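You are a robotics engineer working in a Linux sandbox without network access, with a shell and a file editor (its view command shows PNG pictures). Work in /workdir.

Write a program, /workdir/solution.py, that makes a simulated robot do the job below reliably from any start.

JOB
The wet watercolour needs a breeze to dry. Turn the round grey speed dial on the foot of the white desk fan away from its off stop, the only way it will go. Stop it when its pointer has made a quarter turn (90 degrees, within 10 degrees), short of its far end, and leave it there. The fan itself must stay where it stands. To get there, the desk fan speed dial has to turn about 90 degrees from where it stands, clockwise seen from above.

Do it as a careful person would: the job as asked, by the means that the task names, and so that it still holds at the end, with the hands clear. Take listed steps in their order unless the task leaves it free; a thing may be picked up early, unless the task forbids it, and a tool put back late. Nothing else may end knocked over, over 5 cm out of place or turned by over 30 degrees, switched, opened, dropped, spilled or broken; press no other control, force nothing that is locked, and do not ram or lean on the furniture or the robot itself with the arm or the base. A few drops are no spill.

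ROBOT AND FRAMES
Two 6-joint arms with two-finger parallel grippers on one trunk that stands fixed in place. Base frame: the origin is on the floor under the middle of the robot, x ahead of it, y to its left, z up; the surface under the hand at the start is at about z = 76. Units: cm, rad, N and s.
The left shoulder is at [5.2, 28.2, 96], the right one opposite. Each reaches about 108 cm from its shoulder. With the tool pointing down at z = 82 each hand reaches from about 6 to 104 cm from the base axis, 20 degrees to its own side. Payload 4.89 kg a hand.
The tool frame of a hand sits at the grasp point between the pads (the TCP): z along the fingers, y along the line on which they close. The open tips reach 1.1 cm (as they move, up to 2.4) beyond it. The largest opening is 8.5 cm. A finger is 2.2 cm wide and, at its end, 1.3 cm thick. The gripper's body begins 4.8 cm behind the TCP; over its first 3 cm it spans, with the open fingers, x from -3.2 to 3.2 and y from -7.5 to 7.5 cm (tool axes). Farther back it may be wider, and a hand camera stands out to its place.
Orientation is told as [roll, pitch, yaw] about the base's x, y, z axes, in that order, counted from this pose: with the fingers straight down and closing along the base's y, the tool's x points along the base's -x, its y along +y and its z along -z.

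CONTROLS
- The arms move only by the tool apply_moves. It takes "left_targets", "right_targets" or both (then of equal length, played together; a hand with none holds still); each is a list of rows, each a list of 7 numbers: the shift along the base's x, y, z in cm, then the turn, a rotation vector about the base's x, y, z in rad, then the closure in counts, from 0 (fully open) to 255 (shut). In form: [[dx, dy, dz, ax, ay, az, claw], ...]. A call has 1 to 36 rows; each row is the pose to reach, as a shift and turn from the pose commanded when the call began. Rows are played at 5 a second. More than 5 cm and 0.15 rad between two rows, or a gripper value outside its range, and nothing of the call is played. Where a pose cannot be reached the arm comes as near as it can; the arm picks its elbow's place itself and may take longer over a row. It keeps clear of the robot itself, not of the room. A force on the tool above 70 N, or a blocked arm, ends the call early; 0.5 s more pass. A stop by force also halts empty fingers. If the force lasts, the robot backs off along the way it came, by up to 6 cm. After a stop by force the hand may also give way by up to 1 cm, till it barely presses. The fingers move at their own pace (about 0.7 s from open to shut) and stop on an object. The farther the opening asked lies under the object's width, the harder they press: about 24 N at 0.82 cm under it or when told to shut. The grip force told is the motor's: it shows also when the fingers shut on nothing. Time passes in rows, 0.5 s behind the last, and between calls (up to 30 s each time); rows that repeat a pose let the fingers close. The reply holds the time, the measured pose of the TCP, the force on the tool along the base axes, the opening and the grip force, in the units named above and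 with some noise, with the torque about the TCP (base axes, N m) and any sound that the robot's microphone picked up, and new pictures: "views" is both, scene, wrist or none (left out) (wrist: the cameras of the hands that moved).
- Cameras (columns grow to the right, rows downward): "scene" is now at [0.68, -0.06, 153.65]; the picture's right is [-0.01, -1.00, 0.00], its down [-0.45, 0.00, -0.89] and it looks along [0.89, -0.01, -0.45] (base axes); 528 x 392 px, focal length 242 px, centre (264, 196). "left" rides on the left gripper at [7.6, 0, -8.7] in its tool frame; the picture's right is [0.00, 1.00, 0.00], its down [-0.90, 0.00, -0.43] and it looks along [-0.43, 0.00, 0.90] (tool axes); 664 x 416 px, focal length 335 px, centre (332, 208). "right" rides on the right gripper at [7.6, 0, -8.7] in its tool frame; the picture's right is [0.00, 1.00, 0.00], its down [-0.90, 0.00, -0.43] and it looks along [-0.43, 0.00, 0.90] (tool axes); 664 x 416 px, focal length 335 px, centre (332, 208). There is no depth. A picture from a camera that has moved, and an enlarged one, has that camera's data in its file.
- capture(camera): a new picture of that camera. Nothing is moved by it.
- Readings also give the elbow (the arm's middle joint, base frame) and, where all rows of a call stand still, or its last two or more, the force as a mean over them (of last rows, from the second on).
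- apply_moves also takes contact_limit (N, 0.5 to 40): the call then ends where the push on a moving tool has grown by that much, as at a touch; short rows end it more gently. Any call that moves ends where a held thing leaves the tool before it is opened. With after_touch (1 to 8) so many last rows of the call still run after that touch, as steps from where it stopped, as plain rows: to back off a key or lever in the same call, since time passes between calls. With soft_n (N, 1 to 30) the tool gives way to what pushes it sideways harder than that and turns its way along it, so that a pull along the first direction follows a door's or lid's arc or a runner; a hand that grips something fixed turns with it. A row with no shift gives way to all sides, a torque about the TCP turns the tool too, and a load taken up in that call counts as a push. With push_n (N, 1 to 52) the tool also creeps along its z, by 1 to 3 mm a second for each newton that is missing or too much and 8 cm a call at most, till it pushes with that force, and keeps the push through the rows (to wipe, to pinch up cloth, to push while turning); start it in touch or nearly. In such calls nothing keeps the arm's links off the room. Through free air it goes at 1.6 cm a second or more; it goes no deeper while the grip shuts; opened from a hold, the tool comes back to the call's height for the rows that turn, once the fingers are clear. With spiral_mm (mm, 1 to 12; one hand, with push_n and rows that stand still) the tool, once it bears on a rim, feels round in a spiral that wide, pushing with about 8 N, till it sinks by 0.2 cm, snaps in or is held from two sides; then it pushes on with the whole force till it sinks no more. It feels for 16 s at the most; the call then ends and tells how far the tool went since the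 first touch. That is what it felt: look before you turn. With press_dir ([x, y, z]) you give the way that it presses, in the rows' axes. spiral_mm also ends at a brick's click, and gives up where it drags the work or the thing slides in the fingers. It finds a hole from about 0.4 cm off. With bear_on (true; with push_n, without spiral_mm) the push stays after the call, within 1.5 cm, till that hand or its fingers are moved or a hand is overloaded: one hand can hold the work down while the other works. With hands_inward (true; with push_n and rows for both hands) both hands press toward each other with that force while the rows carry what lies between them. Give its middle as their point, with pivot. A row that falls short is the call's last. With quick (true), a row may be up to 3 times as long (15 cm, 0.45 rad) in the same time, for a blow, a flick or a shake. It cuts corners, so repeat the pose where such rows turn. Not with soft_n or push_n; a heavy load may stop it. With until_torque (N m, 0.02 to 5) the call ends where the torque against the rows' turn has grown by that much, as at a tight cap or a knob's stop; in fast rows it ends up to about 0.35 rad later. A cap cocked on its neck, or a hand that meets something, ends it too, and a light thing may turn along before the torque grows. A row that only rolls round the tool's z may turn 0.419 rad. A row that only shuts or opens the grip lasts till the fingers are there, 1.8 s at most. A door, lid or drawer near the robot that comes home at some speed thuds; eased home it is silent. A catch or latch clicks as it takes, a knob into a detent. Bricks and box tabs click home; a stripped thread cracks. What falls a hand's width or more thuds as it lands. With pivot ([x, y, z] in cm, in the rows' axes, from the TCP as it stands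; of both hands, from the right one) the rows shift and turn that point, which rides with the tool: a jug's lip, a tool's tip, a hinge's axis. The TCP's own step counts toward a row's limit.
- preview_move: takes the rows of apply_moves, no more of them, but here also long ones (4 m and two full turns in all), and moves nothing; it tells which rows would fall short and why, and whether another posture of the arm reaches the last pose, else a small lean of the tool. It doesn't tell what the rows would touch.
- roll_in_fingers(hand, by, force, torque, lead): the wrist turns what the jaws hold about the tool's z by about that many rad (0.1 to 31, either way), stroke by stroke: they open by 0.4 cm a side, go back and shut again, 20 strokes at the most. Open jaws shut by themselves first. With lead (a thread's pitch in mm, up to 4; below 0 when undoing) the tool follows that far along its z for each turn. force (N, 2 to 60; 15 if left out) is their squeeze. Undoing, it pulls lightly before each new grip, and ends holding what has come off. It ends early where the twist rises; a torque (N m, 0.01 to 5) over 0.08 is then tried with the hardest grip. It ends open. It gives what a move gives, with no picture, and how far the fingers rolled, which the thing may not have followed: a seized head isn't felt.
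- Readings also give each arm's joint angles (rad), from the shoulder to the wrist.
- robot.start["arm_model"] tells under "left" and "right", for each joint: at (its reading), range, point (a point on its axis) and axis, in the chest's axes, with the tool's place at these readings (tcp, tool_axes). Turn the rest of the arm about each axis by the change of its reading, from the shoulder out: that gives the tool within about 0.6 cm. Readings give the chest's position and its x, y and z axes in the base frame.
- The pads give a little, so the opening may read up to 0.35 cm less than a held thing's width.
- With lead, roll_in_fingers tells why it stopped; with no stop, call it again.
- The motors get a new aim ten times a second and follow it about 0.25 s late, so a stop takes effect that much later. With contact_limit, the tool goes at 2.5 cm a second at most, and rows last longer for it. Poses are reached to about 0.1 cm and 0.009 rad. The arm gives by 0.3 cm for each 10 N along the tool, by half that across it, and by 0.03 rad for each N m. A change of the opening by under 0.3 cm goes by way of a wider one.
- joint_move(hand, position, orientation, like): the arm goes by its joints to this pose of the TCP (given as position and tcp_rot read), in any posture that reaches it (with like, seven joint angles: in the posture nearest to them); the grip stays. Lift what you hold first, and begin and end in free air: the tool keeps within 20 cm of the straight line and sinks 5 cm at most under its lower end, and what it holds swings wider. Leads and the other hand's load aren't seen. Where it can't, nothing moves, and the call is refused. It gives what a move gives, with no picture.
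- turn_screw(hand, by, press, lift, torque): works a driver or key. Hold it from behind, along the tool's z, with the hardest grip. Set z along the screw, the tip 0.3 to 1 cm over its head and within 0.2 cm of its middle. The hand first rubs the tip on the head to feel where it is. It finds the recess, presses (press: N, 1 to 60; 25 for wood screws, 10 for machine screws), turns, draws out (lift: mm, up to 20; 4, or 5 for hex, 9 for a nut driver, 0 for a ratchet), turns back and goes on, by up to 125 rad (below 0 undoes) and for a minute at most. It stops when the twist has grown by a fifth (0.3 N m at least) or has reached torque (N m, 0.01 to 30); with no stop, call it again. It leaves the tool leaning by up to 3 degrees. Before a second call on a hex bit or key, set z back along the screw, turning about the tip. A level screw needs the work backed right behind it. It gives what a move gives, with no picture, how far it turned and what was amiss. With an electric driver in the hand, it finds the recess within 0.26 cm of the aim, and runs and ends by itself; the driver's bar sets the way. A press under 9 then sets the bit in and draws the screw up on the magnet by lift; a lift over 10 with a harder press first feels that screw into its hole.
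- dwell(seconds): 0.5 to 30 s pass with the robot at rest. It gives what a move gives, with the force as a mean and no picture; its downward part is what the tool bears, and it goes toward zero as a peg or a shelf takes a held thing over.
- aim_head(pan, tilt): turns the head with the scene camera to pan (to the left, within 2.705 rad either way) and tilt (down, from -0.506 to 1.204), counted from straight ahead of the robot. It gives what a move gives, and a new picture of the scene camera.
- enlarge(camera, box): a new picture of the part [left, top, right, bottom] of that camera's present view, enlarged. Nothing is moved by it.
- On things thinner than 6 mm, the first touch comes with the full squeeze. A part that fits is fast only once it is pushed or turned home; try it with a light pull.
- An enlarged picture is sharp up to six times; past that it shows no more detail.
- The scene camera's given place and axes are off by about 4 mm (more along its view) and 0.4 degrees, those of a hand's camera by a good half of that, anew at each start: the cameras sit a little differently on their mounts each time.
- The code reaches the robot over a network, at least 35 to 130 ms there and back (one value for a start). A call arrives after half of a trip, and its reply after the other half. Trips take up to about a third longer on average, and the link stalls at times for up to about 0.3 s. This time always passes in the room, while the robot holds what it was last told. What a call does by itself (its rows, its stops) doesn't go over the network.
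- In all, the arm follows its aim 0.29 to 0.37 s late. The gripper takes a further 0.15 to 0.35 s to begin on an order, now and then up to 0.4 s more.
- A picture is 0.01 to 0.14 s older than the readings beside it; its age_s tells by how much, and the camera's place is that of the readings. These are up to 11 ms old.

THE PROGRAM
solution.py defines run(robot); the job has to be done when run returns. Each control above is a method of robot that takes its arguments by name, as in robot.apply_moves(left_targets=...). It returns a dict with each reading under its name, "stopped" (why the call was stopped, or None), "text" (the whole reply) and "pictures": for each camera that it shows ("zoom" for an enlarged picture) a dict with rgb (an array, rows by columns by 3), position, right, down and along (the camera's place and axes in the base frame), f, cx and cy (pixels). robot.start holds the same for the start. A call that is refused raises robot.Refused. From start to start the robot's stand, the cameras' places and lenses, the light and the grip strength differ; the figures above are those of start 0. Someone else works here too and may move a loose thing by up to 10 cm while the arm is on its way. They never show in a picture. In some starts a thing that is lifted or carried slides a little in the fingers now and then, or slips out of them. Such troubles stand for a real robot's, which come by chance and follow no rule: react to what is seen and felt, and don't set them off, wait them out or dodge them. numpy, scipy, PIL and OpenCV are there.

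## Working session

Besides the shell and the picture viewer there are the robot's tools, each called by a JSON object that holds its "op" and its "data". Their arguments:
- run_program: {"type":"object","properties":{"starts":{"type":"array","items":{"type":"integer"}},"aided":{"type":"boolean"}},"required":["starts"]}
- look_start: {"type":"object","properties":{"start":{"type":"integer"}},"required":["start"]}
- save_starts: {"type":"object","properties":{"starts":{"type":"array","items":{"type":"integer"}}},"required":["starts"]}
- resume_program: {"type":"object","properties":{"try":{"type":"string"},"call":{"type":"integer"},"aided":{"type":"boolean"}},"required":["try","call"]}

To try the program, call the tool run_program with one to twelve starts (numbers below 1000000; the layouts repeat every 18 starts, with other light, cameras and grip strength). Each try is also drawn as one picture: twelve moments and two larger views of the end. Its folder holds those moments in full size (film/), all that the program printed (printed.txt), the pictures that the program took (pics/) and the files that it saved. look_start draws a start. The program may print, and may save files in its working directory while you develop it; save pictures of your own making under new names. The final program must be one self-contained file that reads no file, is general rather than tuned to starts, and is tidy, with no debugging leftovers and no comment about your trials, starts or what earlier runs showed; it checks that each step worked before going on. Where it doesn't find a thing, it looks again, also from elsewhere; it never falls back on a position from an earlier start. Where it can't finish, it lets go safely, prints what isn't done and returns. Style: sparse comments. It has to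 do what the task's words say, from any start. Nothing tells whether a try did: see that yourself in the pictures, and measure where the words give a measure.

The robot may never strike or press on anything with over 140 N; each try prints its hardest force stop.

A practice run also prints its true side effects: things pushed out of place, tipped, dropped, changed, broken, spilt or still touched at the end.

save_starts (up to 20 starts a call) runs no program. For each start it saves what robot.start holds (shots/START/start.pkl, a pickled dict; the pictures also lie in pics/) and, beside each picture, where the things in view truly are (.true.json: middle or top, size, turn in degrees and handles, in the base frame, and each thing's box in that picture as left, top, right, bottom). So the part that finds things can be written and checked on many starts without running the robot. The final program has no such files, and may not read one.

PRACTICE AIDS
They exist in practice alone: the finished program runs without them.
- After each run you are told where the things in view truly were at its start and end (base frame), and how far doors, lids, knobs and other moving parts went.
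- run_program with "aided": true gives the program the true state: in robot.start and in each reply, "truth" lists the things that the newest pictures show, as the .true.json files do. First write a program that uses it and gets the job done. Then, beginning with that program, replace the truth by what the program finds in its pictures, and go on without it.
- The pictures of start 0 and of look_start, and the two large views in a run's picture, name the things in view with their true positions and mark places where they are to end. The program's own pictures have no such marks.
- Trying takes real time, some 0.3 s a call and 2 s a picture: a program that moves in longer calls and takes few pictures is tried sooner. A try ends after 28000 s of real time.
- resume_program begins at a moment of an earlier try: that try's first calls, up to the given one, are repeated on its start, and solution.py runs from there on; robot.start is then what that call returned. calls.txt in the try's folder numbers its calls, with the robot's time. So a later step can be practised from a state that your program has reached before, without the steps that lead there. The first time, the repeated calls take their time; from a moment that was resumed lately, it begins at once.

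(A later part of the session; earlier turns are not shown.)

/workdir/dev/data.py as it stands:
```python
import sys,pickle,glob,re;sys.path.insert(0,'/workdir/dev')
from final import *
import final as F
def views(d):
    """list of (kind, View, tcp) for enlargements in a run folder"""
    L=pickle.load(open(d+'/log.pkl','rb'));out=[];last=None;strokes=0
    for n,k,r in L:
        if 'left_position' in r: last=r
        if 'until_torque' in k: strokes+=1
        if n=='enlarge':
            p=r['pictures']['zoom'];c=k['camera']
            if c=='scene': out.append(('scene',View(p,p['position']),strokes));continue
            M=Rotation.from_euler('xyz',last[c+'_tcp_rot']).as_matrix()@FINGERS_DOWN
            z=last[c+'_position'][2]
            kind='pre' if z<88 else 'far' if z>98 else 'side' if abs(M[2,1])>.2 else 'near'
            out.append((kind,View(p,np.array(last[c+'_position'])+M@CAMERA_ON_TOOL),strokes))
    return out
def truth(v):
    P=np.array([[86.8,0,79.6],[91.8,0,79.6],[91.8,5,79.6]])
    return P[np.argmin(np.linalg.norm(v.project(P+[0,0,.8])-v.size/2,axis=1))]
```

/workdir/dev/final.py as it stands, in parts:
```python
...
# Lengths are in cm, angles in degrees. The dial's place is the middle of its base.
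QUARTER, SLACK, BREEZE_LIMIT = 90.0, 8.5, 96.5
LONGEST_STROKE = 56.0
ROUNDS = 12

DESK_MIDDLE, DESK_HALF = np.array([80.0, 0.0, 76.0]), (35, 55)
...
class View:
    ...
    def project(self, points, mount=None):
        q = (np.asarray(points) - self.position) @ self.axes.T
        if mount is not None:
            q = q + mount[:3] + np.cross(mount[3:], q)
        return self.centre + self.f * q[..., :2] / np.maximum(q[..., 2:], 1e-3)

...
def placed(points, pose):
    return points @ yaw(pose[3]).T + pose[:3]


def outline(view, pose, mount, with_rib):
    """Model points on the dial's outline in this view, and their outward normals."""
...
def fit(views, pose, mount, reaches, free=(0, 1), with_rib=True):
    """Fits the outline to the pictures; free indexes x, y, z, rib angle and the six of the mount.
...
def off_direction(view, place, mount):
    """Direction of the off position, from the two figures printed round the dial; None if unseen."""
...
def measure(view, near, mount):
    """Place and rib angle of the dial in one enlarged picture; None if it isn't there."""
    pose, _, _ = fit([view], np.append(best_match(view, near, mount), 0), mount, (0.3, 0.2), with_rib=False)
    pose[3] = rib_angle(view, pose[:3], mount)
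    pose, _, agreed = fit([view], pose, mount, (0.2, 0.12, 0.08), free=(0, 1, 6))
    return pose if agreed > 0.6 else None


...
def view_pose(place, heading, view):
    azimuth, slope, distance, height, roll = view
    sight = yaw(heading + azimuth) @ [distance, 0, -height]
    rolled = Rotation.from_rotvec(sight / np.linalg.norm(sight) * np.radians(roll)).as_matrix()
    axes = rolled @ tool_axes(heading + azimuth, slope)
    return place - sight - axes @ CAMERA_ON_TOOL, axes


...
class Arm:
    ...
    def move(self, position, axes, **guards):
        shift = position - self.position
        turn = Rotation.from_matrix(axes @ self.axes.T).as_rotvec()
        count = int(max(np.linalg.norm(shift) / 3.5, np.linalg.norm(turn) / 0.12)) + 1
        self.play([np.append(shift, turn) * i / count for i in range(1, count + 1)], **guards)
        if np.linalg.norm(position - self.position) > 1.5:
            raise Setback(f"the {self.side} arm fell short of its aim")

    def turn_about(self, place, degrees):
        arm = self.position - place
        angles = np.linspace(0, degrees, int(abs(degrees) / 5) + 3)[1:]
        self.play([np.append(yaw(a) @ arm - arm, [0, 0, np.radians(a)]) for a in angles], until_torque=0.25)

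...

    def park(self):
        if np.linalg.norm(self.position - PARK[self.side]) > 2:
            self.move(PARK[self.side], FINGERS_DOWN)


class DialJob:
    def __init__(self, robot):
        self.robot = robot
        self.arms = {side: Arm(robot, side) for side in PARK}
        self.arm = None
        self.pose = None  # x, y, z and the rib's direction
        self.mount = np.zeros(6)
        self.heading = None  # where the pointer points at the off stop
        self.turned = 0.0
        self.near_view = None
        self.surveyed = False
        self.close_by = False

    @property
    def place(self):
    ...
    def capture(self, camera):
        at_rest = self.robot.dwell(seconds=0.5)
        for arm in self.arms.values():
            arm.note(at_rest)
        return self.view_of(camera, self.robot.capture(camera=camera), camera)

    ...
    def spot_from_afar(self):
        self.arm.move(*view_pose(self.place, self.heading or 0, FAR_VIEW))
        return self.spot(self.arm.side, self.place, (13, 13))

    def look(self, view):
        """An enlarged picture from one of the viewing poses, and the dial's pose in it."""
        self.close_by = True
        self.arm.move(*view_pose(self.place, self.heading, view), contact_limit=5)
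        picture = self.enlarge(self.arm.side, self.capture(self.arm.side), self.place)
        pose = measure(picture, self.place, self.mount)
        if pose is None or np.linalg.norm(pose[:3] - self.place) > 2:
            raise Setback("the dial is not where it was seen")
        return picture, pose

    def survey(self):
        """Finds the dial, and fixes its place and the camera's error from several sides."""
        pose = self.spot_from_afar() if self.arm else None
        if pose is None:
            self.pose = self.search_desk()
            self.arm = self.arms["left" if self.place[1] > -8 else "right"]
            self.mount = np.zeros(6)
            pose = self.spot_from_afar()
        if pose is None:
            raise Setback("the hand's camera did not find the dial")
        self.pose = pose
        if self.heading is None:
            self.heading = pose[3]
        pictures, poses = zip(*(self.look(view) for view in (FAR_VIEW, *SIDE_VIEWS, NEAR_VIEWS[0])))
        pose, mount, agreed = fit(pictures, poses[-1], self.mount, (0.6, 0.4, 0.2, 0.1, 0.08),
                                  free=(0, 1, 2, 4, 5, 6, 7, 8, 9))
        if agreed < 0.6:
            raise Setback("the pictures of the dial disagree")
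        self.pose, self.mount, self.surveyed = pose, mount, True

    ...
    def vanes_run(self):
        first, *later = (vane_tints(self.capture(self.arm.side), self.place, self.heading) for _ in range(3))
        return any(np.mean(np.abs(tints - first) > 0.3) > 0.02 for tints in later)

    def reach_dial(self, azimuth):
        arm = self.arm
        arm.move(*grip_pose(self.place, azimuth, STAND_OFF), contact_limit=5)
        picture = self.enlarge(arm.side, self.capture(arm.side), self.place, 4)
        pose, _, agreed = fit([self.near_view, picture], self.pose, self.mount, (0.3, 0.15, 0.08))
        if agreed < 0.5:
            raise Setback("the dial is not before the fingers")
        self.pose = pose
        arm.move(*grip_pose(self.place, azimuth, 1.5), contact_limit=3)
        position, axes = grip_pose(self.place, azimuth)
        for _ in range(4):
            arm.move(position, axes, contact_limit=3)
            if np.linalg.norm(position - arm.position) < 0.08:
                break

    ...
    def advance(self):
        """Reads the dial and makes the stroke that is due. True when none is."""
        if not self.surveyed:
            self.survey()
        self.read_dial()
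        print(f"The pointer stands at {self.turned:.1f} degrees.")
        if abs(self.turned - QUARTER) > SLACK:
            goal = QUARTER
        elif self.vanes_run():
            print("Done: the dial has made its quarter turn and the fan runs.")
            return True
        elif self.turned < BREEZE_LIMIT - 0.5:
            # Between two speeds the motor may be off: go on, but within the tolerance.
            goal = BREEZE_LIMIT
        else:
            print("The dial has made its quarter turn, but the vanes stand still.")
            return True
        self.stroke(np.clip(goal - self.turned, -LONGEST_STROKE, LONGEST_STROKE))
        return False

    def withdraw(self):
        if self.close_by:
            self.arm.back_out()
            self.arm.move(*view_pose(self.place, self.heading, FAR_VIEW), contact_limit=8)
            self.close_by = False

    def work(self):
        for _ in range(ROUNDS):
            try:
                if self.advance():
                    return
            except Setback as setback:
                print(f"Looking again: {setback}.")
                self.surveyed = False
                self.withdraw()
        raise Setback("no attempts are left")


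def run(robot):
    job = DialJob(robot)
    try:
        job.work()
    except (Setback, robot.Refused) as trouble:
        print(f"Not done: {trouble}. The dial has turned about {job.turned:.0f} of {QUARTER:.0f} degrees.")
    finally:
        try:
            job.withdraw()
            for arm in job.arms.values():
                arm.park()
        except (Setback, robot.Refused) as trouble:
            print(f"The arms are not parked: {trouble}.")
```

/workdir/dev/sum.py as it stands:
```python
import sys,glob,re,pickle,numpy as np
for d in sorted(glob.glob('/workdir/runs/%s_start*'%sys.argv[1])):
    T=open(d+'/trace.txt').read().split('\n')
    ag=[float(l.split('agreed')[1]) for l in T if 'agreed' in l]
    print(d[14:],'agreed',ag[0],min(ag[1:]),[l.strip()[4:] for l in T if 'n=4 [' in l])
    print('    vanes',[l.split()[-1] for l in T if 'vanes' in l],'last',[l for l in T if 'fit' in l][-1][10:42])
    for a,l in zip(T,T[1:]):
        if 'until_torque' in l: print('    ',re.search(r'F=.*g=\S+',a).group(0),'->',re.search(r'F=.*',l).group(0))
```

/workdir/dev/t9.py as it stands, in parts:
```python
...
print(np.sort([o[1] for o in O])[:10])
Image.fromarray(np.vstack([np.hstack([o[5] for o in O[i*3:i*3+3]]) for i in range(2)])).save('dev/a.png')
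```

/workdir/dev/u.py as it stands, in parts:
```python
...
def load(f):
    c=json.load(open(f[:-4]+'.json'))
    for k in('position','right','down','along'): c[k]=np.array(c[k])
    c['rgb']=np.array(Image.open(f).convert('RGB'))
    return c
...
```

```bash
cd /workdir; python - <<'E'
s=open('dev/final.py').read()
def rep(a,b,n=1):
    global s
    assert s.count(a)==n,(a,s.count(a))
    s=s.replace(a,b)
rep("QUARTER, SLACK, BREEZE_LIMIT = 90.0, 8.5, 96.5","QUARTER, SLACK, BREEZE_ANGLE = 90.0, 8.5, 96.5")
rep("ROUNDS = 12\n","ROUNDS = 14\nTOUCH_N, JAM_NM = 3.0, 0.25\nLEAST_AGREEMENT = 0.5\n")
rep("return pose if agreed > 0.6 else None","return pose if agreed > LEAST_AGREEMENT else None")
rep("if agreed < 0.6:","if agreed < LEAST_AGREEMENT:")
rep('''(0.3, 0.15, 0.08))
        if agreed < 0.5:''','''(0.3, 0.15, 0.08), free=(0, 1, 2))
        if agreed < LEAST_AGREEMENT or np.linalg.norm(pose[:3] - self.place) > 0.6:''')
rep("contact_limit=5","contact_limit=TOUCH_N",3)
rep("contact_limit=3","contact_limit=TOUCH_N",2)
rep("contact_limit=8","contact_limit=3 * TOUCH_N")
rep("until_torque=0.25","until_torque=JAM_NM")
rep("2.55]","2.6]")
rep("> 0.3) > 0.02 for","> 0.3) > 0.01 for")
rep('''        elif self.turned < BREEZE_LIMIT - 0.5:
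            # Between two speeds the motor may be off: go on, but within the tolerance.
            goal = BREEZE_LIMIT
''','''        elif self.turned < BREEZE_ANGLE + 0.5:
            # Between two speeds the motor may be off: go on, but within the tolerance.
            goal = max(BREEZE_ANGLE, self.turned + 1.5)
''')
rep('''        self.surveyed = False
        self.close_by = False
''','''        self.surveyed = False
        self.close_by = False
        self.setbacks = 0
''')
rep('''        self.close_by = True
        self.arm.move(*view_pose(self.place, self.heading, view), contact_limit=TOUCH_N)
''','''        aside = (0, 8, -4)[self.setbacks % 3]
        self.close_by = True
        self.arm.move(*view_pose(self.place, self.heading + aside, view), contact_limit=TOUCH_N)
''')
rep('''            self.mount = np.zeros(6)
            pose = self.spot_from_afar()''','''            pose = self.spot_from_afar()''')
rep('''        self.pose = pose
        if self.heading is None:''','''        self.pose, self.mount = pose, np.zeros(6)
        if self.heading is None:''')
rep('''                self.surveyed = False
                self.withdraw()''','''                self.setbacks += 1
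                self.surveyed = False
                self.withdraw()''')
rep('''    except (Setback, robot.Refused) as trouble:
        print(f"Not done: {trouble}. The dial has turned about {job.turned:.0f} of {QUARTER:.0f} degrees.")
    finally:
        try:
            job.withdraw()
            for arm in job.arms.values():
                arm.park()
        except (Setback, robot.Refused) as trouble:
            print(f"The arms are not parked: {trouble}.")
''','''    except Exception as trouble:
        print(f"Not done: {trouble}. The dial has turned about {job.turned:.0f} of {QUARTER:.0f} degrees.")
    try:
        job.withdraw()
        job.park()
    except (Setback, robot.Refused) as trouble:
        print(f"The arms are not parked: {trouble}.")
''')
rep('''        for arm in self.arms.values():
            arm.park()
        for pan''','''        self.park()
        for pan''')
rep('''    def work(self):''','''    def park(self):
        for arm in self.arms.values():
            arm.park()

    def work(self):''')
open('dev/final.py','w').write(s)
E
cat dev/final.py dev/tail_log.py > solution.py; sed -n '/^class Arm/,$p' dev/final.py
```

```text
class Arm:
    def __init__(self, robot, side):
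        self.robot, self.side, self.claw = robot, side, OPEN
        self.note(robot.start)

    def note(self, reply):
        self.position = np.array(reply[self.side + "_position"], float)
        self.axes = Rotation.from_euler("xyz", reply[self.side + "_tcp_rot"]).as_matrix() @ FINGERS_DOWN
        self.width = reply[self.side + "_gripper_width"]

    def play(self, steps, **guards):
        rows = [[*map(float, step), self.claw] for step in steps + steps[-1:]]
        reply = self.robot.apply_moves(**{self.side + "_targets": rows}, **guards)
        self.note(reply)
        if reply["stopped"]:
            raise Setback(f"the {self.side} arm was stopped ({reply['stopped']})")

    def move(self, position, axes, **guards):
        shift = position - self.position
        turn = Rotation.from_matrix(axes @ self.axes.T).as_rotvec()
        count = int(max(np.linalg.norm(shift) / 3.5, np.linalg.norm(turn) / 0.12)) + 1
        self.play([np.append(shift, turn) * i / count for i in range(1, count + 1)], **guards)
        if np.linalg.norm(position - self.position) > 1.5:
            raise Setback(f"the {self.side} arm fell short of its aim")

    def turn_about(self, place, degrees):
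        arm = self.position - place
        angles = np.linspace(0, degrees, int(abs(degrees) / 5) + 3)[1:]
        self.play([np.append(yaw(a) @ arm - arm, [0, 0, np.radians(a)]) for a in angles], until_torque=JAM_NM)

    def set_claw(self, claw):
        self.claw = claw
        self.play([np.zeros(6)] * 3)

    def let_go(self):
        for claw in (OPEN, OPEN - 20):
            if self.width < FREE_WIDTH or self.claw == SHUT:
                self.set_claw(claw)
        if self.width < FREE_WIDTH:
            raise Setback("the fingers did not open")

    def back_out(self, **guards):
        self.let_go()
        self.move(self.position - STAND_OFF * self.axes[:, 2], self.axes, **guards)

    def park(self):
        if np.linalg.norm(self.position - PARK[self.side]) > 2:
            self.move(PARK[self.side], FINGERS_DOWN)


class DialJob:
    def __init__(self, robot):
        self.robot = robot
        self.arms = {side: Arm(robot, side) for side in PARK}
        self.arm = None
        self.pose = None  # x, y, z and the rib's direction
        self.mount = np.zeros(6)
        self.heading = None  # where the pointer points at the off stop
        self.turned = 0.0
        self.near_view = None
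        self.surveyed = False
        self.close_by = False
        self.setbacks = 0

    @property
    def place(self):
        return self.pose[:3]

    def view_of(self, camera, reply, name):
        picture = reply["pictures"][name]
        if camera == "scene":
            return View(picture, picture["position"])
        # Placed by the tool's reading, so that what is seen and where the fingers go share one frame.
        arm = self.arms[camera]
        return View(picture, arm.position + arm.axes @ CAMERA_ON_TOOL)

    def capture(self, camera):
        at_rest = self.robot.dwell(seconds=0.5)
        for arm in self.arms.values():
            arm.note(at_rest)
        return self.view_of(camera, self.robot.capture(camera=camera), camera)

    def enlarge(self, camera, wide, place, times=5):
        half = wide.size / times / 2
        middle = np.clip(wide.project(place + [0, 0, 0.8]), half, wide.size - half)
        box = [int(v) for v in (*(middle - half), *(middle + half))]
        return self.view_of(camera, self.robot.enlarge(camera=camera, box=box), "zoom")

    def spot(self, camera, middle, half):
        """Searches a stretch of the desk for the dial; places with vanes above them go first."""
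        wide = self.capture(camera)
        places = candidates(wide, middle, half)
        places.sort(key=lambda place: not 0.15 < np.mean(vane_tints(wide, place, 0) < -0.15) < 0.7)
        for place in places[:3]:
            pose = measure(self.enlarge(camera, wide, place), place, np.zeros(6))
            if pose is not None:
                return pose
        return None

    def search_desk(self):
        middle = DESK_MIDDLE + DIAL_OVER_DESK
        self.park()
        for pan, tilt in ((0, 0.65), (0.4, 0.55), (-0.4, 0.55)):
            self.robot.aim_head(pan=pan, tilt=tilt)
            pose = self.spot("scene", middle, DESK_HALF)
            if pose is not None:
                return pose
        for side, arm in self.arms.items():
            arm.move(*view_pose(middle + [0, PARK[side][1] / 3, 0], 0, HIGH_VIEW))
            pose = self.spot(side, middle, DESK_HALF)
            arm.park()
            if pose is not None:
                return pose
        raise Setback("the dial was not found")

    def spot_from_afar(self):
        self.arm.move(*view_pose(self.place, self.heading or 0, FAR_VIEW))
        return self.spot(self.arm.side, self.place, (13, 13))

    def look(self, view):
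        """An enlarged picture from one of the viewing poses, and the dial's pose in it."""
        aside = (0, 8, -4)[self.setbacks % 3]
        self.close_by = True
        self.arm.move(*view_pose(self.place, self.heading + aside, view), contact_limit=TOUCH_N)
        picture = self.enlarge(self.arm.side, self.capture(self.arm.side), self.place)
        pose = measure(picture, self.place, self.mount)
        if pose is None or np.linalg.norm(pose[:3] - self.place) > 2:
            raise Setback("the dial is not where it was seen")
        return picture, pose

    def survey(self):
        """Finds the dial, and fixes its place and the camera's error from several sides."""
        pose = self.spot_from_afar() if self.arm else None
        if pose is None:
            self.pose = self.search_desk()
            self.arm = self.arms["left" if self.place[1] > -8 else "right"]
            pose = self.spot_from_afar()
        if pose is None:
            raise Setback("the hand's camera did not find the dial")
        self.pose, self.mount = pose, np.zeros(6)
        if self.heading is None:
            self.heading = pose[3]
        pictures, poses = zip(*(self.look(view) for view in (FAR_VIEW, *SIDE_VIEWS, NEAR_VIEWS[0])))
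        pose, mount, agreed = fit(pictures, poses[-1], self.mount, (0.6, 0.4, 0.2, 0.1, 0.08),
                                  free=(0, 1, 2, 4, 5, 6, 7, 8, 9))
        if agreed < LEAST_AGREEMENT:
            raise Setback("the pictures of the dial disagree")
        self.pose, self.mount, self.surveyed = pose, mount, True

    def read_dial(self):
        """Measures how far the pointer stands from the off position."""
        for view in NEAR_VIEWS:
            self.near_view, self.pose = self.look(view)
            heading = off_direction(self.near_view, self.place, self.mount)
            if heading is not None:
                self.heading = heading
                break
        self.turned = wrap(self.heading - self.pose[3] - 60, 180) + 60

    def vanes_run(self):
        first, *later = (vane_tints(self.capture(self.arm.side), self.place, self.heading) for _ in range(3))
        return any(np.mean(np.abs(tints - first) > 0.3) > 0.01 for tints in later)

    def reach_dial(self, azimuth):
        arm = self.arm
        arm.move(*grip_pose(self.place, azimuth, STAND_OFF), contact_limit=TOUCH_N)
        picture = self.enlarge(arm.side, self.capture(arm.side), self.place, 4)
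        pose, _, agreed = fit([self.near_view, picture], self.pose, self.mount, (0.3, 0.15, 0.08), free=(0, 1, 2))
        if agreed < LEAST_AGREEMENT or np.linalg.norm(pose[:3] - self.place) > 0.6:
            raise Setback("the dial is not before the fingers")
        self.pose = pose
        arm.move(*grip_pose(self.place, azimuth, 1.5), contact_limit=TOUCH_N)
        position, axes = grip_pose(self.place, azimuth)
        for _ in range(4):
            arm.move(position, axes, contact_limit=TOUCH_N)
            if np.linalg.norm(position - arm.position) < 0.08:
                break

    def stroke(self, degrees):
        """Grips the dial from under the cage, turns it clockwise, lets go and backs out."""
        self.reach_dial(self.heading + degrees / 2)
        self.arm.set_claw(SHUT)
        if not HELD_WIDTHS[0] < self.arm.width < HELD_WIDTHS[1]:
            raise Setback("the fingers did not close on the dial")
        self.arm.turn_about(self.place, -degrees)
        self.turned += degrees
        self.arm.back_out(contact_limit=TOUCH_N)

    def advance(self):
        """Reads the dial and makes the stroke that is due. True when none is."""
        if not self.surveyed:
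            self.survey()
        self.read_dial()
        print(f"The pointer stands at {self.turned:.1f} degrees.")
        if abs(self.turned - QUARTER) > SLACK:
            goal = QUARTER
        elif self.vanes_run():
            print("Done: the dial has made its quarter turn and the fan runs.")
            return True
        elif self.turned < BREEZE_ANGLE + 0.5:
            # Between two speeds the motor may be off: go on, but within the tolerance.
            goal = max(BREEZE_ANGLE, self.turned + 1.5)
        else:
            print("The dial has made its quarter turn, but the vanes stand still.")
            return True
        self.stroke(np.clip(goal - self.turned, -LONGEST_STROKE, LONGEST_STROKE))
        return False

    def withdraw(self):
        if self.close_by:
            self.arm.back_out()
            self.arm.move(*view_pose(self.place, self.heading, FAR_VIEW), contact_limit=3 * TOUCH_N)
            self.close_by = False

    def park(self):
        for arm in self.arms.values():
            arm.park()

    def work(self):
        for _ in range(ROUNDS):
            try:
                if self.advance():
                    return
            except Setback as setback:
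                print(f"Looking again: {setback}.")
                self.setbacks += 1
                self.surveyed = False
                self.withdraw()
        raise Setback("no attempts are left")


def run(robot):
    job = DialJob(robot)
    try:
        job.work()
    except Exception as trouble:
        print(f"Not done: {trouble}. The dial has turned about {job.turned:.0f} of {QUARTER:.0f} degrees.")
    try:
        job.withdraw()
        job.park()
    except (Setback, robot.Refused) as trouble:
        print(f"The arms are not parked: {trouble}.")
```

{"op": "run_program", "data": {"starts": [104,105,106,107,108,109]}}

```text
start 104: the program ran to its end; ended at 135 s after 90 calls; force stops 0; side effects: none; picture: runs/014_start104/film.png
truly, at the start (base frame, cm): desk fan speed dial middle [91.8, 0.0, 80.7], turned to 0.0 degrees (shut 0.0, open 120.0); blue brush pen middle [68.0, -22.1, 76.6], turned -94.0 degrees; eraser middle [77.5, 11.0, 76.6], turned -20.0 degrees; black brush pen middle [68.6, -25.1, 76.6], turned -94.0 degrees; green brush pen middle [68.6, -19.3, 76.6], turned -91.0 degrees; yellow brush pen middle [68.0, -16.1, 76.6], turned -92.0 degrees; desk fan vanes middle [93.3, 0.0, 97.2], turned to 0.0 degrees (shut 0.0, open 180.0); blue pen cap middle [73.1, -22.2, 76.7], turned -94.0 degrees; black pen cap middle [73.7, -25.3, 76.7], turned -94.0 degrees; red brush pen middle [61.1, -46.3, 76.5], turned -156.0 degrees; green pen cap middle [73.7, -19.2, 76.7], turned -91.0 degrees; yellow pen cap middle [73.1, -16.1, 76.7], turned -92.0 degrees; watercolour block middle [66.5, -1.5, 76.5], turned -93.0 degrees; stained paper towel middle [71.3, -40.2, 76.4]; graphite pencil middle [76.2, -2.0,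 76.4], turned -178.0 degrees; brown brush pen middle [61.1, -51.6, 76.5], turned -153.0 degrees
truly, at the end (base frame, cm): desk fan speed dial middle [91.8, -0.1, 80.7], turned to 96.7 degrees (shut 0.0, open 120.0); red brush pen middle [61.1, -46.3, 76.5], turned -156.0 degrees; brown brush pen middle [61.1, -51.6, 76.5], turned -153.0 degrees; black brush pen middle [68.6, -25.1, 76.6], turned -94.0 degrees; stained paper towel middle [71.3, -40.2, 76.4]; blue brush pen middle [68.0, -22.1, 76.6], turned -94.0 degrees; green brush pen middle [68.6, -19.3, 76.6], turned -91.0 degrees
truly, parts that move: desk fan speed dial turns from 0 (shut) to 120 (open) degrees: 0 at the start, 0 to 96.7 on the way, 96.7 at the end; desk fan vanes turns from 0 (shut) to 180 (open) degrees: 0 at the start, 0 to 164002 on the way, 164002 at the end; supply box lid turns from 0 (shut) to 125 (open) degrees: -0 at the start, -0 to -0 on the way, -0 at the end
The pointer stands at 0.5 degrees.
The pointer stands at 60.4 degrees.
The pointer stands at 90.3 degrees.
The pointer stands at 96.8 degrees.
Done: the dial has made its quarter turn and the fan runs.

start 105: the program ran to its end; ended at 138 s after 90 calls; force stops 0; side effects: none; picture: runs/014_start105/film.png
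truly, at the start (base frame, cm): desk fan speed dial middle [91.8, 0.0, 80.7], turned to 0.0 degrees (shut 0.0, open 120.0); black brush pen middle [68.6, -25.1, 76.6], turned -94.0 degrees; blue brush pen middle [68.0, -22.1, 76.6], turned -94.0 degrees; red brush pen middle [61.1, -46.3, 76.5], turned -156.0 degrees; stained paper towel middle [71.3, -40.2, 76.4]; green brush pen middle [68.6, -19.3, 76.6], turned -91.0 degrees; black pen cap middle [73.7, -25.3, 76.7], turned -94.0 degrees; blue pen cap middle [73.1, -22.2, 76.7], turned -94.0 degrees; yellow brush pen middle [68.0, -16.1, 76.6], turned -92.0 degrees; green pen cap middle [73.7, -19.2, 76.7], turned -91.0 degrees; brown brush pen middle [61.1, -51.6, 76.5], turned -153.0 degrees; yellow pen cap middle [73.1, -16.1, 76.7], turned -92.0 degrees; set square middle [86.2, -39.3, 78.5], turned -87.0 degrees; supply box lid middle [88.4, -30.5, 78.1], turned to -0.0 degrees (shut 0.0, open 125.0); watercolour block middle [66.5, -1.5, 76.5], turned -93.0 degrees
truly, at the end (base frame, cm): desk fan speed dial middle [91.8, 0.0, 80.7], turned to 98.3 degrees (shut 0.0, open 120.0); red brush pen middle [61.1, -46.3, 76.5], turned -156.0 degrees; brown brush pen middle [61.1, -51.6, 76.5], turned -153.0 degrees; stained paper towel middle [71.3, -40.2, 76.4]; black brush pen middle [68.6, -25.1, 76.6], turned -94.0 degrees; blue brush pen middle [68.0, -22.1, 76.6], turned -94.0 degrees; green brush pen middle [68.6, -19.3, 76.6], turned -91.0 degrees
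truly, parts that move: desk fan speed dial turns from 0 (shut) to 120 (open) degrees: 0 at the start, 0 to 98.3 on the way, 98.3 at the end; supply box lid turns from 0 (shut) to 125 (open) degrees: -0 at the start, -0 to -0 on the way, -0 at the end; desk fan vanes turns from 0 (shut) to 180 (open) degrees: 0 at the start, 0 to 170843 on the way, 170843 at the end
The pointer stands at -0.8 degrees.
The pointer stands at 59.3 degrees.
The pointer stands at 90.4 degrees.
The pointer stands at 97.8 degrees.
Done: the dial has made its quarter turn and the fan runs.

start 106: the program ran to its end; ended at 143 s after 94 calls; force stops 0; side effects: none; picture: runs/014_start106/film.png
truly, at the start (base frame, cm): desk fan speed dial middle [91.8, 0.0, 80.7], turned to 0.0 degrees (shut 0.0, open 120.0); black brush pen middle [68.6, -25.1, 76.6], turned -94.0 degrees; stained paper towel middle [71.3, -40.2, 76.4]; blue brush pen middle [68.0, -22.1, 76.6], turned -94.0 degrees; black pen cap middle [73.7, -25.3, 76.7], turned -94.0 degrees; red brush pen middle [61.1, -46.3, 76.5], turned -156.0 degrees; blue pen cap middle [73.1, -22.2, 76.7], turned -94.0 degrees; green brush pen middle [68.6, -19.3, 76.6], turned -91.0 degrees; green pen cap middle [73.7, -19.2, 76.7], turned -91.0 degrees; yellow brush pen middle [68.0, -16.1, 76.6], turned -92.0 degrees; set square middle [86.2, -39.3, 78.5], turned -87.0 degrees; brown brush pen middle [61.1, -51.6, 76.5], turned -153.0 degrees; yellow pen cap middle [73.1, -16.1, 76.7], turned -92.0 degrees; supply box lid middle [88.4, -30.5, 78.1], turned to -0.0 degrees (shut 0.0, open 125.0); supply box middle [88.4, -30.5, 76.8], turned -90.0 degrees; watercolour block middle [66.5, -1.5, 76.5],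 turned -93.0 degrees
truly, at the end (base frame, cm): desk fan speed dial middle [91.8, -0.1, 80.7], turned to 96.9 degrees (shut 0.0, open 120.0); red brush pen middle [61.1, -46.3, 76.5], turned -156.0 degrees; brown brush pen middle [61.1, -51.6, 76.5], turned -153.0 degrees; stained paper towel middle [71.3, -40.2, 76.4]; black brush pen middle [68.6, -25.1, 76.6], turned -94.0 degrees; blue brush pen middle [68.0, -22.1, 76.6], turned -94.0 degrees; green brush pen middle [68.6, -19.3, 76.6], turned -91.0 degrees
truly, parts that move: desk fan speed dial turns from 0 (shut) to 120 (open) degrees: 0 at the start, 0 to 97 on the way, 96.9 at the end; supply box lid turns from 0 (shut) to 125 (open) degrees: -0 at the start, -0 to -0 on the way, -0 at the end; desk fan vanes turns from 0 (shut) to 180 (open) degrees: 0 at the start, 0 to 171060 on the way, 171060 at the end
The pointer stands at -0.2 degrees.
The pointer stands at 59.5 degrees.
The pointer stands at 90.8 degrees.
The pointer stands at 96.7 degrees.
Done: the dial has made its quarter turn and the fan runs.

start 107: the program ran to its end; ended at 180 s after 124 calls; force stops 0; side effects: none; picture: runs/014_start107/film.png
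truly, at the start (base frame, cm): desk fan speed dial middle [91.8, 0.0, 80.7], turned to 0.0 degrees (shut 0.0, open 120.0); black brush pen middle [68.6, -25.1, 76.6], turned -94.0 degrees; blue brush pen middle [68.0, -22.1, 76.6], turned -94.0 degrees; stained paper towel middle [71.3, -40.2, 76.4]; black pen cap middle [73.7, -25.3, 76.7], turned -94.0 degrees; green brush pen middle [68.6, -19.3, 76.6], turned -91.0 degrees; red brush pen middle [61.1, -46.3, 76.5], turned -156.0 degrees; blue pen cap middle [73.1, -22.2, 76.7], turned -94.0 degrees; yellow brush pen middle [68.0, -16.1, 76.6], turned -92.0 degrees; green pen cap middle [73.7, -19.2, 76.7], turned -91.0 degrees; yellow pen cap middle [73.1, -16.1, 76.7], turned -92.0 degrees; brown brush pen middle [61.1, -51.6, 76.5], turned -153.0 degrees; set square middle [86.2, -39.3, 78.5], turned -87.0 degrees; supply box lid middle [88.4, -30.5, 78.1], turned to -0.0 degrees (shut 0.0, open 125.0); supply box middle [88.4, -30.5, 76.8], turned -90.0 degrees; sketchbook middle [69.5, -58.2, 76.4], turned -87.0 degrees
truly, at the end (base frame, cm): desk fan speed dial middle [91.7, -0.1, 80.7], turned to 96.8 degrees (shut 0.0, open 120.0); red brush pen middle [61.1, -46.3, 76.5], turned -156.0 degrees; brown brush pen middle [61.1, -51.6, 76.5], turned -153.0 degrees; stained paper towel middle [71.3, -40.2, 76.4]; black brush pen middle [68.6, -25.1, 76.6], turned -94.0 degrees; blue brush pen middle [68.0, -22.1, 76.6], turned -94.0 degrees; green brush pen middle [68.6, -19.3, 76.6], turned -91.0 degrees
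truly, parts that move: desk fan speed dial turns from 0 (shut) to 120 (open) degrees: 0 at the start, 0 to 96.8 on the way, 96.8 at the end; supply box lid turns from 0 (shut) to 125 (open) degrees: -0 at the start, -0 to -0 on the way, -0 at the end; desk fan vanes turns from 0 (shut) to 180 (open) degrees: 0 at the start, 0 to 163912 on the way, 163912 at the end
The pointer stands at 0.3 degrees.
The pointer stands at 60.3 degrees.
The pointer stands at 90.2 degrees.
Looking again: the dial is not before the fingers.
The pointer stands at 90.0 degrees.
The pointer stands at 96.7 degrees.
Done: the dial has made its quarter turn and the fan runs.

start 108: the program ran to its end; ended at 139 s after 91 calls; force stops 0; side effects: none; picture: runs/014_start108/film.png
truly, at the start (base frame, cm): desk fan speed dial middle [86.8, 0.0, 80.7], turned to 0.0 degrees (shut 0.0, open 120.0); eraser middle [72.5, 11.0, 76.6], turned -20.0 degrees; watercolour block middle [61.5, -1.5, 76.5], turned -93.0 degrees; blue brush pen middle [63.0, -22.1, 76.6], turned -94.0 degrees; green brush pen middle [63.6, -19.3, 76.6], turned -91.0 degrees; black brush pen middle [63.6, -25.1, 76.6], turned -94.0 degrees; yellow brush pen middle [63.0, -16.1, 76.6], turned -92.0 degrees; blue pen cap middle [68.1, -22.2, 76.7], turned -94.0 degrees; desk fan vanes middle [88.3, 0.0, 97.2], turned to 0.0 degrees (shut 0.0, open 180.0); green pen cap middle [68.7, -19.2, 76.7], turned -91.0 degrees; yellow pen cap middle [68.1, -16.1, 76.7], turned -92.0 degrees; black pen cap middle [68.7, -25.3, 76.7], turned -94.0 degrees; graphite pencil middle [71.2, -2.0, 76.4], turned -178.0 degrees
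truly, at the end (base frame, cm): desk fan speed dial middle [86.8, -0.1, 80.7], turned to 96.1 degrees (shut 0.0, open 120.0); red brush pen middle [56.1, -46.3, 76.5], turned -156.0 degrees; brown brush pen middle [56.1, -51.6, 76.5], turned -153.0 degrees; stained paper towel middle [66.3, -40.2, 76.4]; black brush pen middle [63.6, -25.1, 76.6], turned -94.0 degrees; blue brush pen middle [63.0, -22.1, 76.6], turned -94.0 degrees; green brush pen middle [63.6, -19.3, 76.6], turned -91.0 degrees; black pen cap middle [68.7, -25.3, 76.7], turned -94.0 degrees; blue pen cap middle [68.1, -22.2, 76.7], turned -94.0 degrees; sketchbook middle [64.5, -58.2, 76.4], turned -87.0 degrees; yellow brush pen middle [63.0, -16.1, 76.6], turned -92.0 degrees
truly, parts that move: desk fan speed dial turns from 0 (shut) to 120 (open) degrees: 0 at the start, 0 to 96.1 on the way, 96.1 at the end; desk fan vanes turns from 0 (shut) to 180 (open) degrees: 0 at the start, 0 to 165807 on the way, 165807 at the end; supply box lid turns from 0 (shut) to 125 (open) degrees: -0 at the start, -0 to -0 on the way, -0 at the end
The pointer stands at -0.2 degrees.
The pointer stands at 60.0 degrees.
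The pointer stands at 90.4 degrees.
The pointer stands at 96.3 degrees.
Done: the dial has made its quarter turn and the fan runs.

start 109: the program ran to its end; ended at 164 s after 110 calls; force stops 0; side effects: none; picture: runs/014_start109/film.png
truly, at the start (base frame, cm): desk fan speed dial middle [91.8, 5.0, 80.7], turned to 0.0 degrees (shut 0.0, open 120.0); blue brush pen middle [68.0, -17.1, 76.6], turned -94.0 degrees; green brush pen middle [68.6, -14.3, 76.6], turned -91.0 degrees; black brush pen middle [68.6, -20.1, 76.6], turned -94.0 degrees; yellow brush pen middle [68.0, -11.1, 76.6], turned -92.0 degrees; blue pen cap middle [73.1, -17.2, 76.7], turned -94.0 degrees; green pen cap middle [73.7, -14.2, 76.7], turned -91.0 degrees; yellow pen cap middle [73.1, -11.1, 76.7], turned -92.0 degrees; black pen cap middle [73.7, -20.3, 76.7], turned -94.0 degrees; watercolour block middle [66.5, 3.5, 76.5], turned -93.0 degrees; red brush pen middle [61.1, -41.3, 76.5], turned -156.0 degrees; stained paper towel middle [71.3, -35.2, 76.4]; brown brush pen middle [61.1, -46.6, 76.5], turned -153.0 degrees; graphite pencil middle [76.2, 3.0, 76.4], turned -178.0 degrees; set square middle [86.2, -34.3, 78.5], turned -87.0 degrees
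truly, at the end (base frame, cm): desk fan speed dial middle [91.8, 5.0, 80.7], turned to 96.2 degrees (shut 0.0, open 120.0); red brush pen middle [61.1, -41.3, 76.5], turned -156.0 degrees; brown brush pen middle [61.1, -46.6, 76.5], turned -153.0 degrees; stained paper towel middle [71.3, -35.2, 76.4]; sketchbook middle [69.5, -53.2, 76.4], turned -87.0 degrees; black brush pen middle [68.6, -20.1, 76.6], turned -94.0 degrees
truly, parts that move: desk fan speed dial turns from 0 (shut) to 120 (open) degrees: 0 at the start, 0 to 96.2 on the way, 96.2 at the end; desk fan vanes turns from 0 (shut) to 180 (open) degrees: 0 at the start, 0 to 166966 on the way, 166966 at the end; supply box lid turns from 0 (shut) to 125 (open) degrees: -0 at the start, -0 to -0 on the way, -0 at the end
The pointer stands at 0.0 degrees.
The pointer stands at 60.9 degrees.
The pointer stands at 90.5 degrees.
The pointer stands at 96.2 degrees.
The pointer stands at 96.9 degrees.
Done: the dial has made its quarter turn and the fan runs.
```

```bash
cd /workdir; python dev/sum.py 014 | grep -v "F="; grep "n=2 \[" runs/014_start*/trace.txt | awk '{print $NF}' | tr '\n' ' '; echo; cat > dev/t12.py <<'E'
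import sys,glob,pickle,re,numpy as np
from scipy.spatial.transform import Rotation as R
for d in sorted(sum([glob.glob('/workdir/runs/%s_start*'%a) for a in sys.argv[1:]],[])):
    L=[(k,r) for n,k,r in pickle.load(open(d+'/log.pkl','rb')) if n=='apply_moves']
    P=[float(x) for x in re.findall(r'stands at (\S+)',open(d+'/printed.txt').read())]
    o=[]
    for i,(k,r) in enumerate(L):
        if 'until_torque' in k:
            h='left' if 'left_targets' in k else 'right'
            Ms=[R.from_euler('xyz',L[j][1][h+'_tcp_rot']) for j in(i-2,i-1,i,i+1)]
            rel=[-np.degrees((m*Ms[0].inv()).as_rotvec()[2]) for m in Ms[1:]]
            o.append('cmd %.1f hand %.1f %.1f %.1f'%(-np.degrees(k[h+'_targets'][-1][5]),*rel))
    print(d[14:],' | '.join(o),np.round(np.diff(P),1))
E
python dev/t12.py 012 013 014; grep -B3 -A3 "n=2 \[" runs/014_start107/trace.txt | sed -n 16,24p | cut -c1-140
```

```text
014_start104 agreed 0.82 0.89 ['n=4 [91.81 -0.03 79.68  0.  ] [-0.39 -0.06 -0.46] agreed 0.93']
    vanes ['0.000', '0.000', '0.102', '0.130'] last  [91.82 -0.08 79.66 83.4 ] [-0.3
014_start105 agreed 0.83 0.74 ['n=4 [91.77 -0.02 79.73  0.  ] [-0.04 -0.01  0.48] agreed 0.91']
    vanes ['0.000', '0.000', '0.060', '0.083'] last  [91.91 -0.06 79.64 81.2 ] [-0.0
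014_start106 agreed 0.87 0.72 ['n=4 [91.78 -0.01 79.76  0.  ] [0.15 0.   0.1 ] agreed 0.92']
    vanes ['0.000', '0.000', '0.116', '0.083'] last  [91.85 -0.1  79.69 83.5 ] [ 0.1
014_start107 agreed 0.84 0.48 ['n=4 [91.77 -0.03 79.68  0.1 ] [ 0.14 -0.06 -0.01] agreed 0.89', 'n=4 [ 91.7   -0.13  79.71 -89.  ] [0.23 0.01 0.03] agreed 0.91']
    vanes ['0.000', '0.000', '0.000', '0.000', '0.023', '0.014'] last  [91.73 -0.14 79.66 84.3 ] [ 0.2
014_start108 agreed 0.83 0.88 ['n=4 [86.86 -0.05 79.63 -0.2 ] [0.17 0.12 0.04] agreed 0.91']
    vanes ['0.000', '0.000', '0.106', '0.079'] last  [86.82 -0.09 79.65 83.9 ] [0.17
014_start109 agreed 0.81 0.85 ['n=4 [91.82  5.02 79.66 -0.1 ] [-0.01  0.03 -0.38] agreed 0.90']
    vanes ['0.000', '0.000', '0.000', '0.000', '0.023', '0.139'] last  [91.84  5.04 79.66 83.1 ] [-0.0
0.91 0.89 0.91 0.83 0.93 0.74 0.89 0.94 0.72 0.90 0.84 0.48 0.91 0.88 0.92 0.91 0.85 0.89 0.89 0.90 
012_start100 cmd 56.0 hand -0.0 56.2 56.2 | cmd 30.0 hand 0.0 30.5 30.1 | cmd 6.3 hand 0.0 6.0 6.0 [60.1 30.2  6.7]
013_start101 cmd 56.0 hand -0.0 56.2 56.3 | cmd 29.3 hand 0.4 29.5 29.5 | cmd 5.2 hand -0.2 4.9 4.9 [61.  30.6  5.7]
013_start102 cmd 56.0 hand -0.1 55.9 55.9 | cmd 29.9 hand -0.1 30.1 30.1 | cmd 4.4 hand -0.1 4.2 4.3 [60.  32.   5.2]
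013_start103 cmd 56.0 hand -0.2 56.0 56.1 | cmd 30.1 hand 0.1 30.0 30.0 | cmd 5.9 hand -0.3 5.6 5.7 [60.3 30.7  6.8]
013_start104  []
014_start104 cmd 56.0 hand -0.1 56.3 56.3 | cmd 29.6 hand -0.1 29.4 29.4 | cmd 6.2 hand -0.1 5.8 5.8 [59.9 29.9  6.5]
014_start105 cmd 56.0 hand 0.0 55.8 55.8 | cmd 30.7 hand 0.0 30.7 30.7 | cmd 6.1 hand -0.2 5.9 6.0 [60.1 31.1  7.4]
014_start106 cmd 56.0 hand -0.1 56.1 56.1 | cmd 30.5 hand 0.0 30.2 30.2 | cmd 5.7 hand 0.1 5.9 5.9 [59.7 31.3  5.9]
014_start107 cmd 56.0 hand -0.1 55.9 55.8 | cmd 29.7 hand 0.2 29.8 29.8 | cmd 6.5 hand -0.0 6.2 6.2 [60.  29.9 -0.2  6.7]
014_start108 cmd 56.0 hand -0.2 56.0 55.9 | cmd 30.0 hand -0.0 30.0 29.9 | cmd 6.1 hand -0.0 6.2 6.2 [60.2 30.4  5.9]
014_start109 cmd 56.0 hand 0.0 55.9 55.9 | cmd 29.1 hand 0.1 29.1 29.1 | cmd 6.0 hand -0.0 6.1 6.1 | cmd 1.5 hand -0.0 1.2 1.2 [60.9 29.6  5.7  0.7]
--
   vanes changed 0.000
   vanes changed 0.000
101.2 left n=4 {'contact_limit': 3.0} p=[85.07, -0.66, 86.52] F=[0.7, 0.5, -0.6] T=[0.0, 0.01, 0.01] w=4.68 g=0.0 None []
   fit n=2 [ 91.66  -0.08  79.71 -89.1 ] [ 0.14 -0.06 -0.01] agreed 0.48
104.0 left n=4 {} p=[79.37, -1.05, 90.48] F=[-0.3, -0.1, 0.0] T=[0.02, -0.02, 0.02] w=4.68 g=0.0 None []
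109.5 left n=6 {'contact_limit': 9.0} p=[73.24, -0.5, 100.01] F=[0.5, -0.2, 0.3] T=[0.03, -0.03, 0.01] w=4.68 g=0.0 None []
110.7 left n=2 {} p=[73.22, -0.51, 100.06] F=[-0.1, 0.0, 0.5] T=[-0.02, 0.01, -0.01] w=4.68 g=0.1 None []
--
```

```bash
cd /workdir; cat > dev/t13.py <<'E'
from data import *
from PIL import Image
np.set_printoptions(precision=2,suppress=True,linewidth=220)
Z=np.zeros(6);ALL=(0,1,2,4,5,6,7,8,9)
def draw(v,p,m):
    im=np.clip(np.exp(v.light)-8,0,255).astype(np.uint8)[...,None].repeat(3,2).copy()
    mo,n=outline(v,p,m,True)
    for q in v.project(placed(mo,p),m): cv2.circle(im,(int(q[0]),int(q[1])),1,(255,0,0),-1)
    return im
T=[]
for f in ('runs/014_start107','runs/014_start106','runs/014_start105'):
    V=views(f);d=truth(V[3][1]);vs=[v[1] for v in V]
    pose=measure(vs[5],d,Z)
    p,m,a4=fit(vs[2:6],pose,Z,(.6,.4,.2,.1,.08),ALL)
    n=0
    for i,v in enumerate(V):
        if v[0]=='pre' and n<3:
            n+=1
            q=measure(vs[i-1],p[:3],m)
            p,_,a=fit([vs[i-1],vs[i]],q,m,(.3,.15,.08),(0,1,2))
            p2,m2,a2=fit([vs[i-1],vs[i]],q,m,(.3,.15,.08),(0,1,2,3,6))
            p3,m3,a3=fit([vs[i]],q,m,(.3,.15,.08),(0,1,6))
            print(f,q,p,'%.2f'%a,p2,m2[2],'%.2f'%a2,p3,m3[2],'%.2f'%a3,off_direction(vs[i-1],q[:3],m))
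            if n==3: T.append(np.hstack([draw(vs[i-1],p,m),draw(vs[i],p,m)]))
Image.fromarray(np.vstack(T)).save('dev/a.png')
E
python dev/t13.py
```

```text
runs/014_start107 [91.77 -0.02 79.68 -0.1 ] [91.74 -0.02 79.71 -0.1 ] 0.90 [91.74 -0.02 79.71  0.35] -0.037156666745256715 0.92 [91.86  0.05 79.68 -0.1 ] -0.21056253470495348 0.90 0.17315502654514603
runs/014_start107 [ 91.71  -0.14  79.71 -59.4 ] [ 91.66  -0.12  79.74 -59.4 ] 0.84 [ 91.64  -0.12  79.74 -59.58] 0.05004607889748051 0.77 [ 91.7   -0.1   79.71 -59.4 ] -0.12011165719087975 0.85 0.8929611666931123
runs/014_start107 [ 91.62  -0.14  79.74 -89.1 ] [ 91.66  -0.08  79.71 -89.1 ] 0.48 [ 91.61  -0.1   79.69 -91.78] 0.23289784768716187 0.69 [ 91.52  -0.07  79.74 -89.1 ] 0.11328541528322215 0.94 1.12431611669831
runs/014_start106 [91.78 -0.02 79.76  0.1 ] [91.8  -0.02 79.72  0.1 ] 0.89 [91.82 -0.02 79.73  0.07] -0.018655850498113146 0.87 [91.67 -0.1  79.76  0.1 ] 0.03566233953785487 0.89 -0.08982585992202985
runs/014_start106 [ 91.77  -0.11  79.72 -59.2 ] [ 91.78  -0.11  79.71 -59.2 ] 0.94 [ 91.8   -0.1   79.71 -59.06] -0.023150414941280853 0.93 [ 91.81  -0.1   79.72 -59.2 ] -0.1059546422456488 0.96 0.31418283058474117
runs/014_start106 [91.82 -0.09 79.71 89.2 ] [91.81 -0.1  79.69 89.2 ] 0.72 [91.77 -0.11 79.69 83.82] 0.1375728172255626 0.84 [91.8  -0.14 79.71 89.2 ] -0.0222034564329952 0.98 -0.013065741172340495
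runs/014_start105 [91.78 -0.01 79.73  0.  ] [91.82 -0.01 79.68  0.  ] 0.83 [91.85 -0.01 79.69  0.26] 0.2845013644037114 0.87 [91.69 -0.09 79.73  0.  ] 0.3171882646249558 0.84 -0.794231056280978
runs/014_start105 [ 91.83  -0.02  79.68 -60.2 ] [ 91.8   -0.02  79.67 -60.2 ] 0.93 [ 91.82  -0.02  79.68 -59.74] 0.3542675792720633 0.94 [ 91.92   0.01  79.68 -60.2 ] 0.1838053154498817 0.86 -0.8804461747783989
runs/014_start105 [91.84 -0.01 79.67 88.5 ] [91.85 -0.03 79.64 88.5 ] 0.74 [91.83 -0.04 79.66 82.72] 0.40428791984846024 0.85 [91.88 -0.07 79.67 88.5 ] 0.24924527723293136 0.97 -1.0792873530302813
```

View /workdir/dev/a.png

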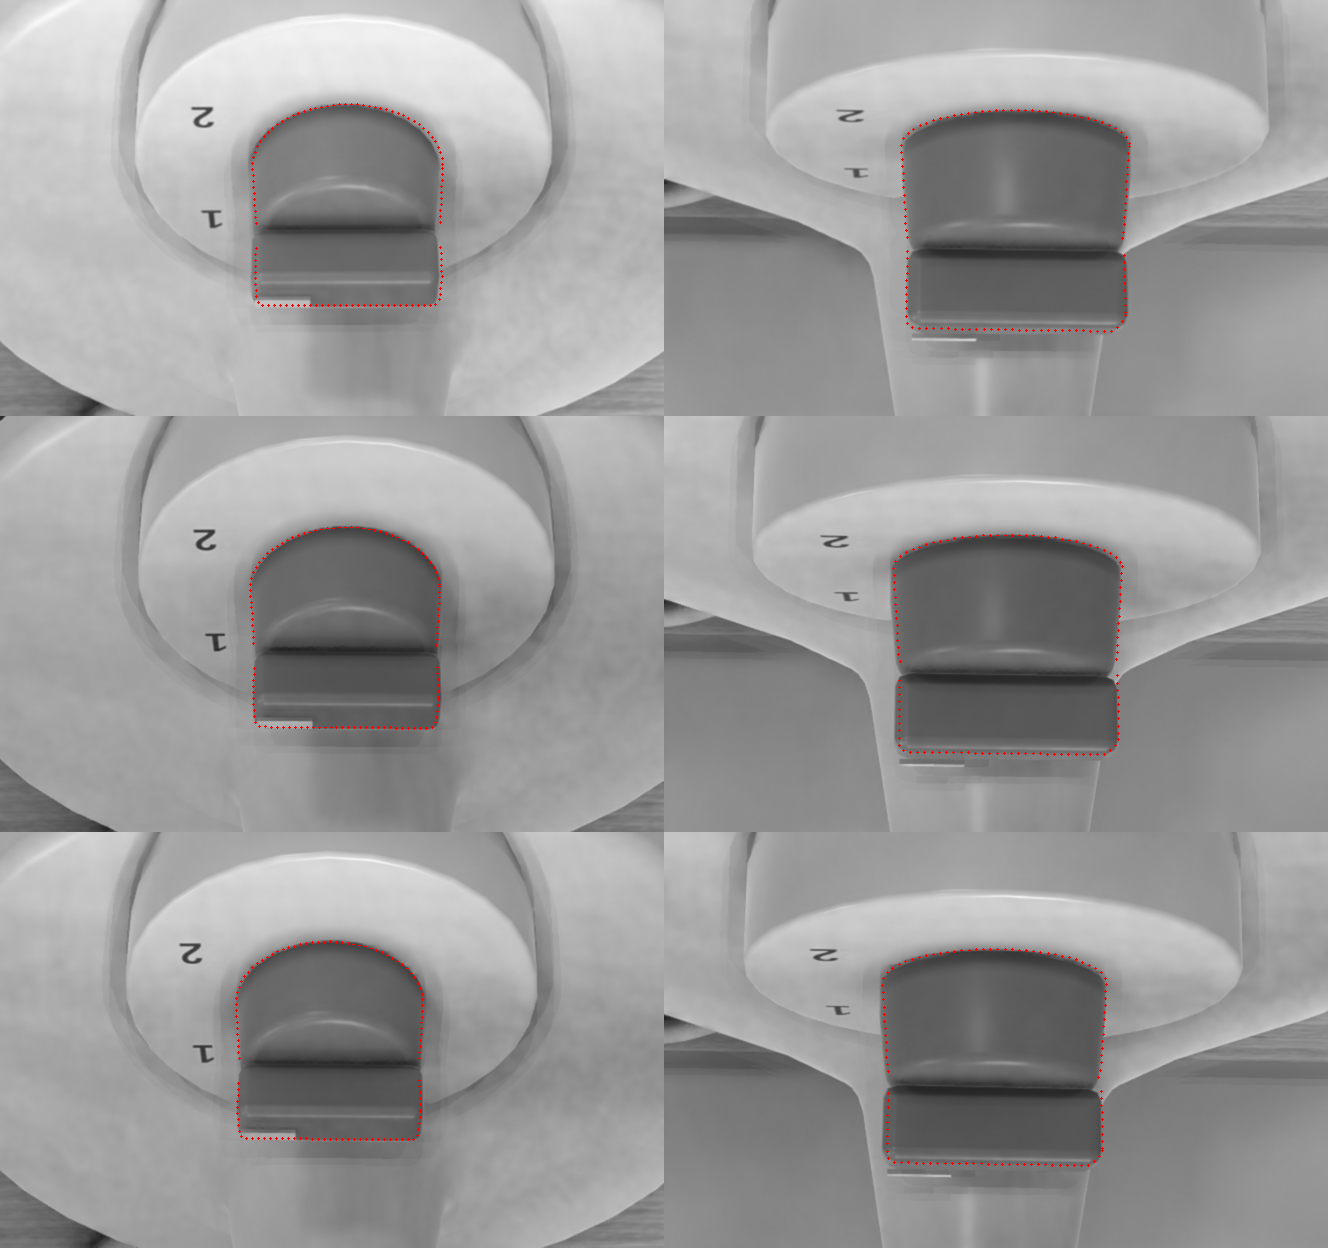

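```bash
cd /workdir; python - <<'E'
s=open('dev/final.py').read()
def rep(a,b,n=1):
    global s
    assert s.count(a)==n,(a,s.count(a))
    s=s.replace(a,b)
rep('''        pose, _, agreed = fit([self.near_view, picture], self.pose, self.mount, (0.3, 0.15, 0.08), free=(0, 1, 2))
''','''        pose, _, _ = fit([self.near_view, picture], self.pose, self.mount, (0.3, 0.15, 0.08), free=(0, 1, 2))
        _, _, agreed = fit([picture], pose, self.mount, (0.15, 0.08), free=(0, 1, 6))
''')
open('dev/final.py','w').write(s)
E
cat > dev/tail_inj1.py <<'E'

N = {'search': 0, 'reach': 0, 'grip': 0}
_search = DialJob.search_desk
def search(self):
    p = _search(self); N['search'] += 1
    if N['search'] == 1: p = p + [7, -7, 0, 0]
    return p
DialJob.search_desk = search
_reach = DialJob.reach_dial
_grip = grip_pose
ERR = np.zeros(3)
def grip_pose(place, azimuth, short=0.0):
    return _grip(place + (ERR if short < 5 else 0), azimuth, short)
def reach(self, az):
    N['reach'] += 1; ERR[:] = 0
    shift = {1: [1.2, 0, 0], 3: [-5, 6, 0], 4: [6, 0, 0]}.get(N['reach'])
    if shift:
        self.pose = self.pose + [*shift, 0]; self.near_view.position = self.near_view.position + shift
    if N['reach'] == 5: ERR[:] = [0, 1.6, 0]
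    if N['reach'] == 7: ERR[:] = [-4, 0, 1]
    _reach(self, az)
DialJob.reach_dial = reach
E
cat dev/final.py dev/tail_log.py dev/tail_inj1.py > solution.py
```

```text
(no output)
```

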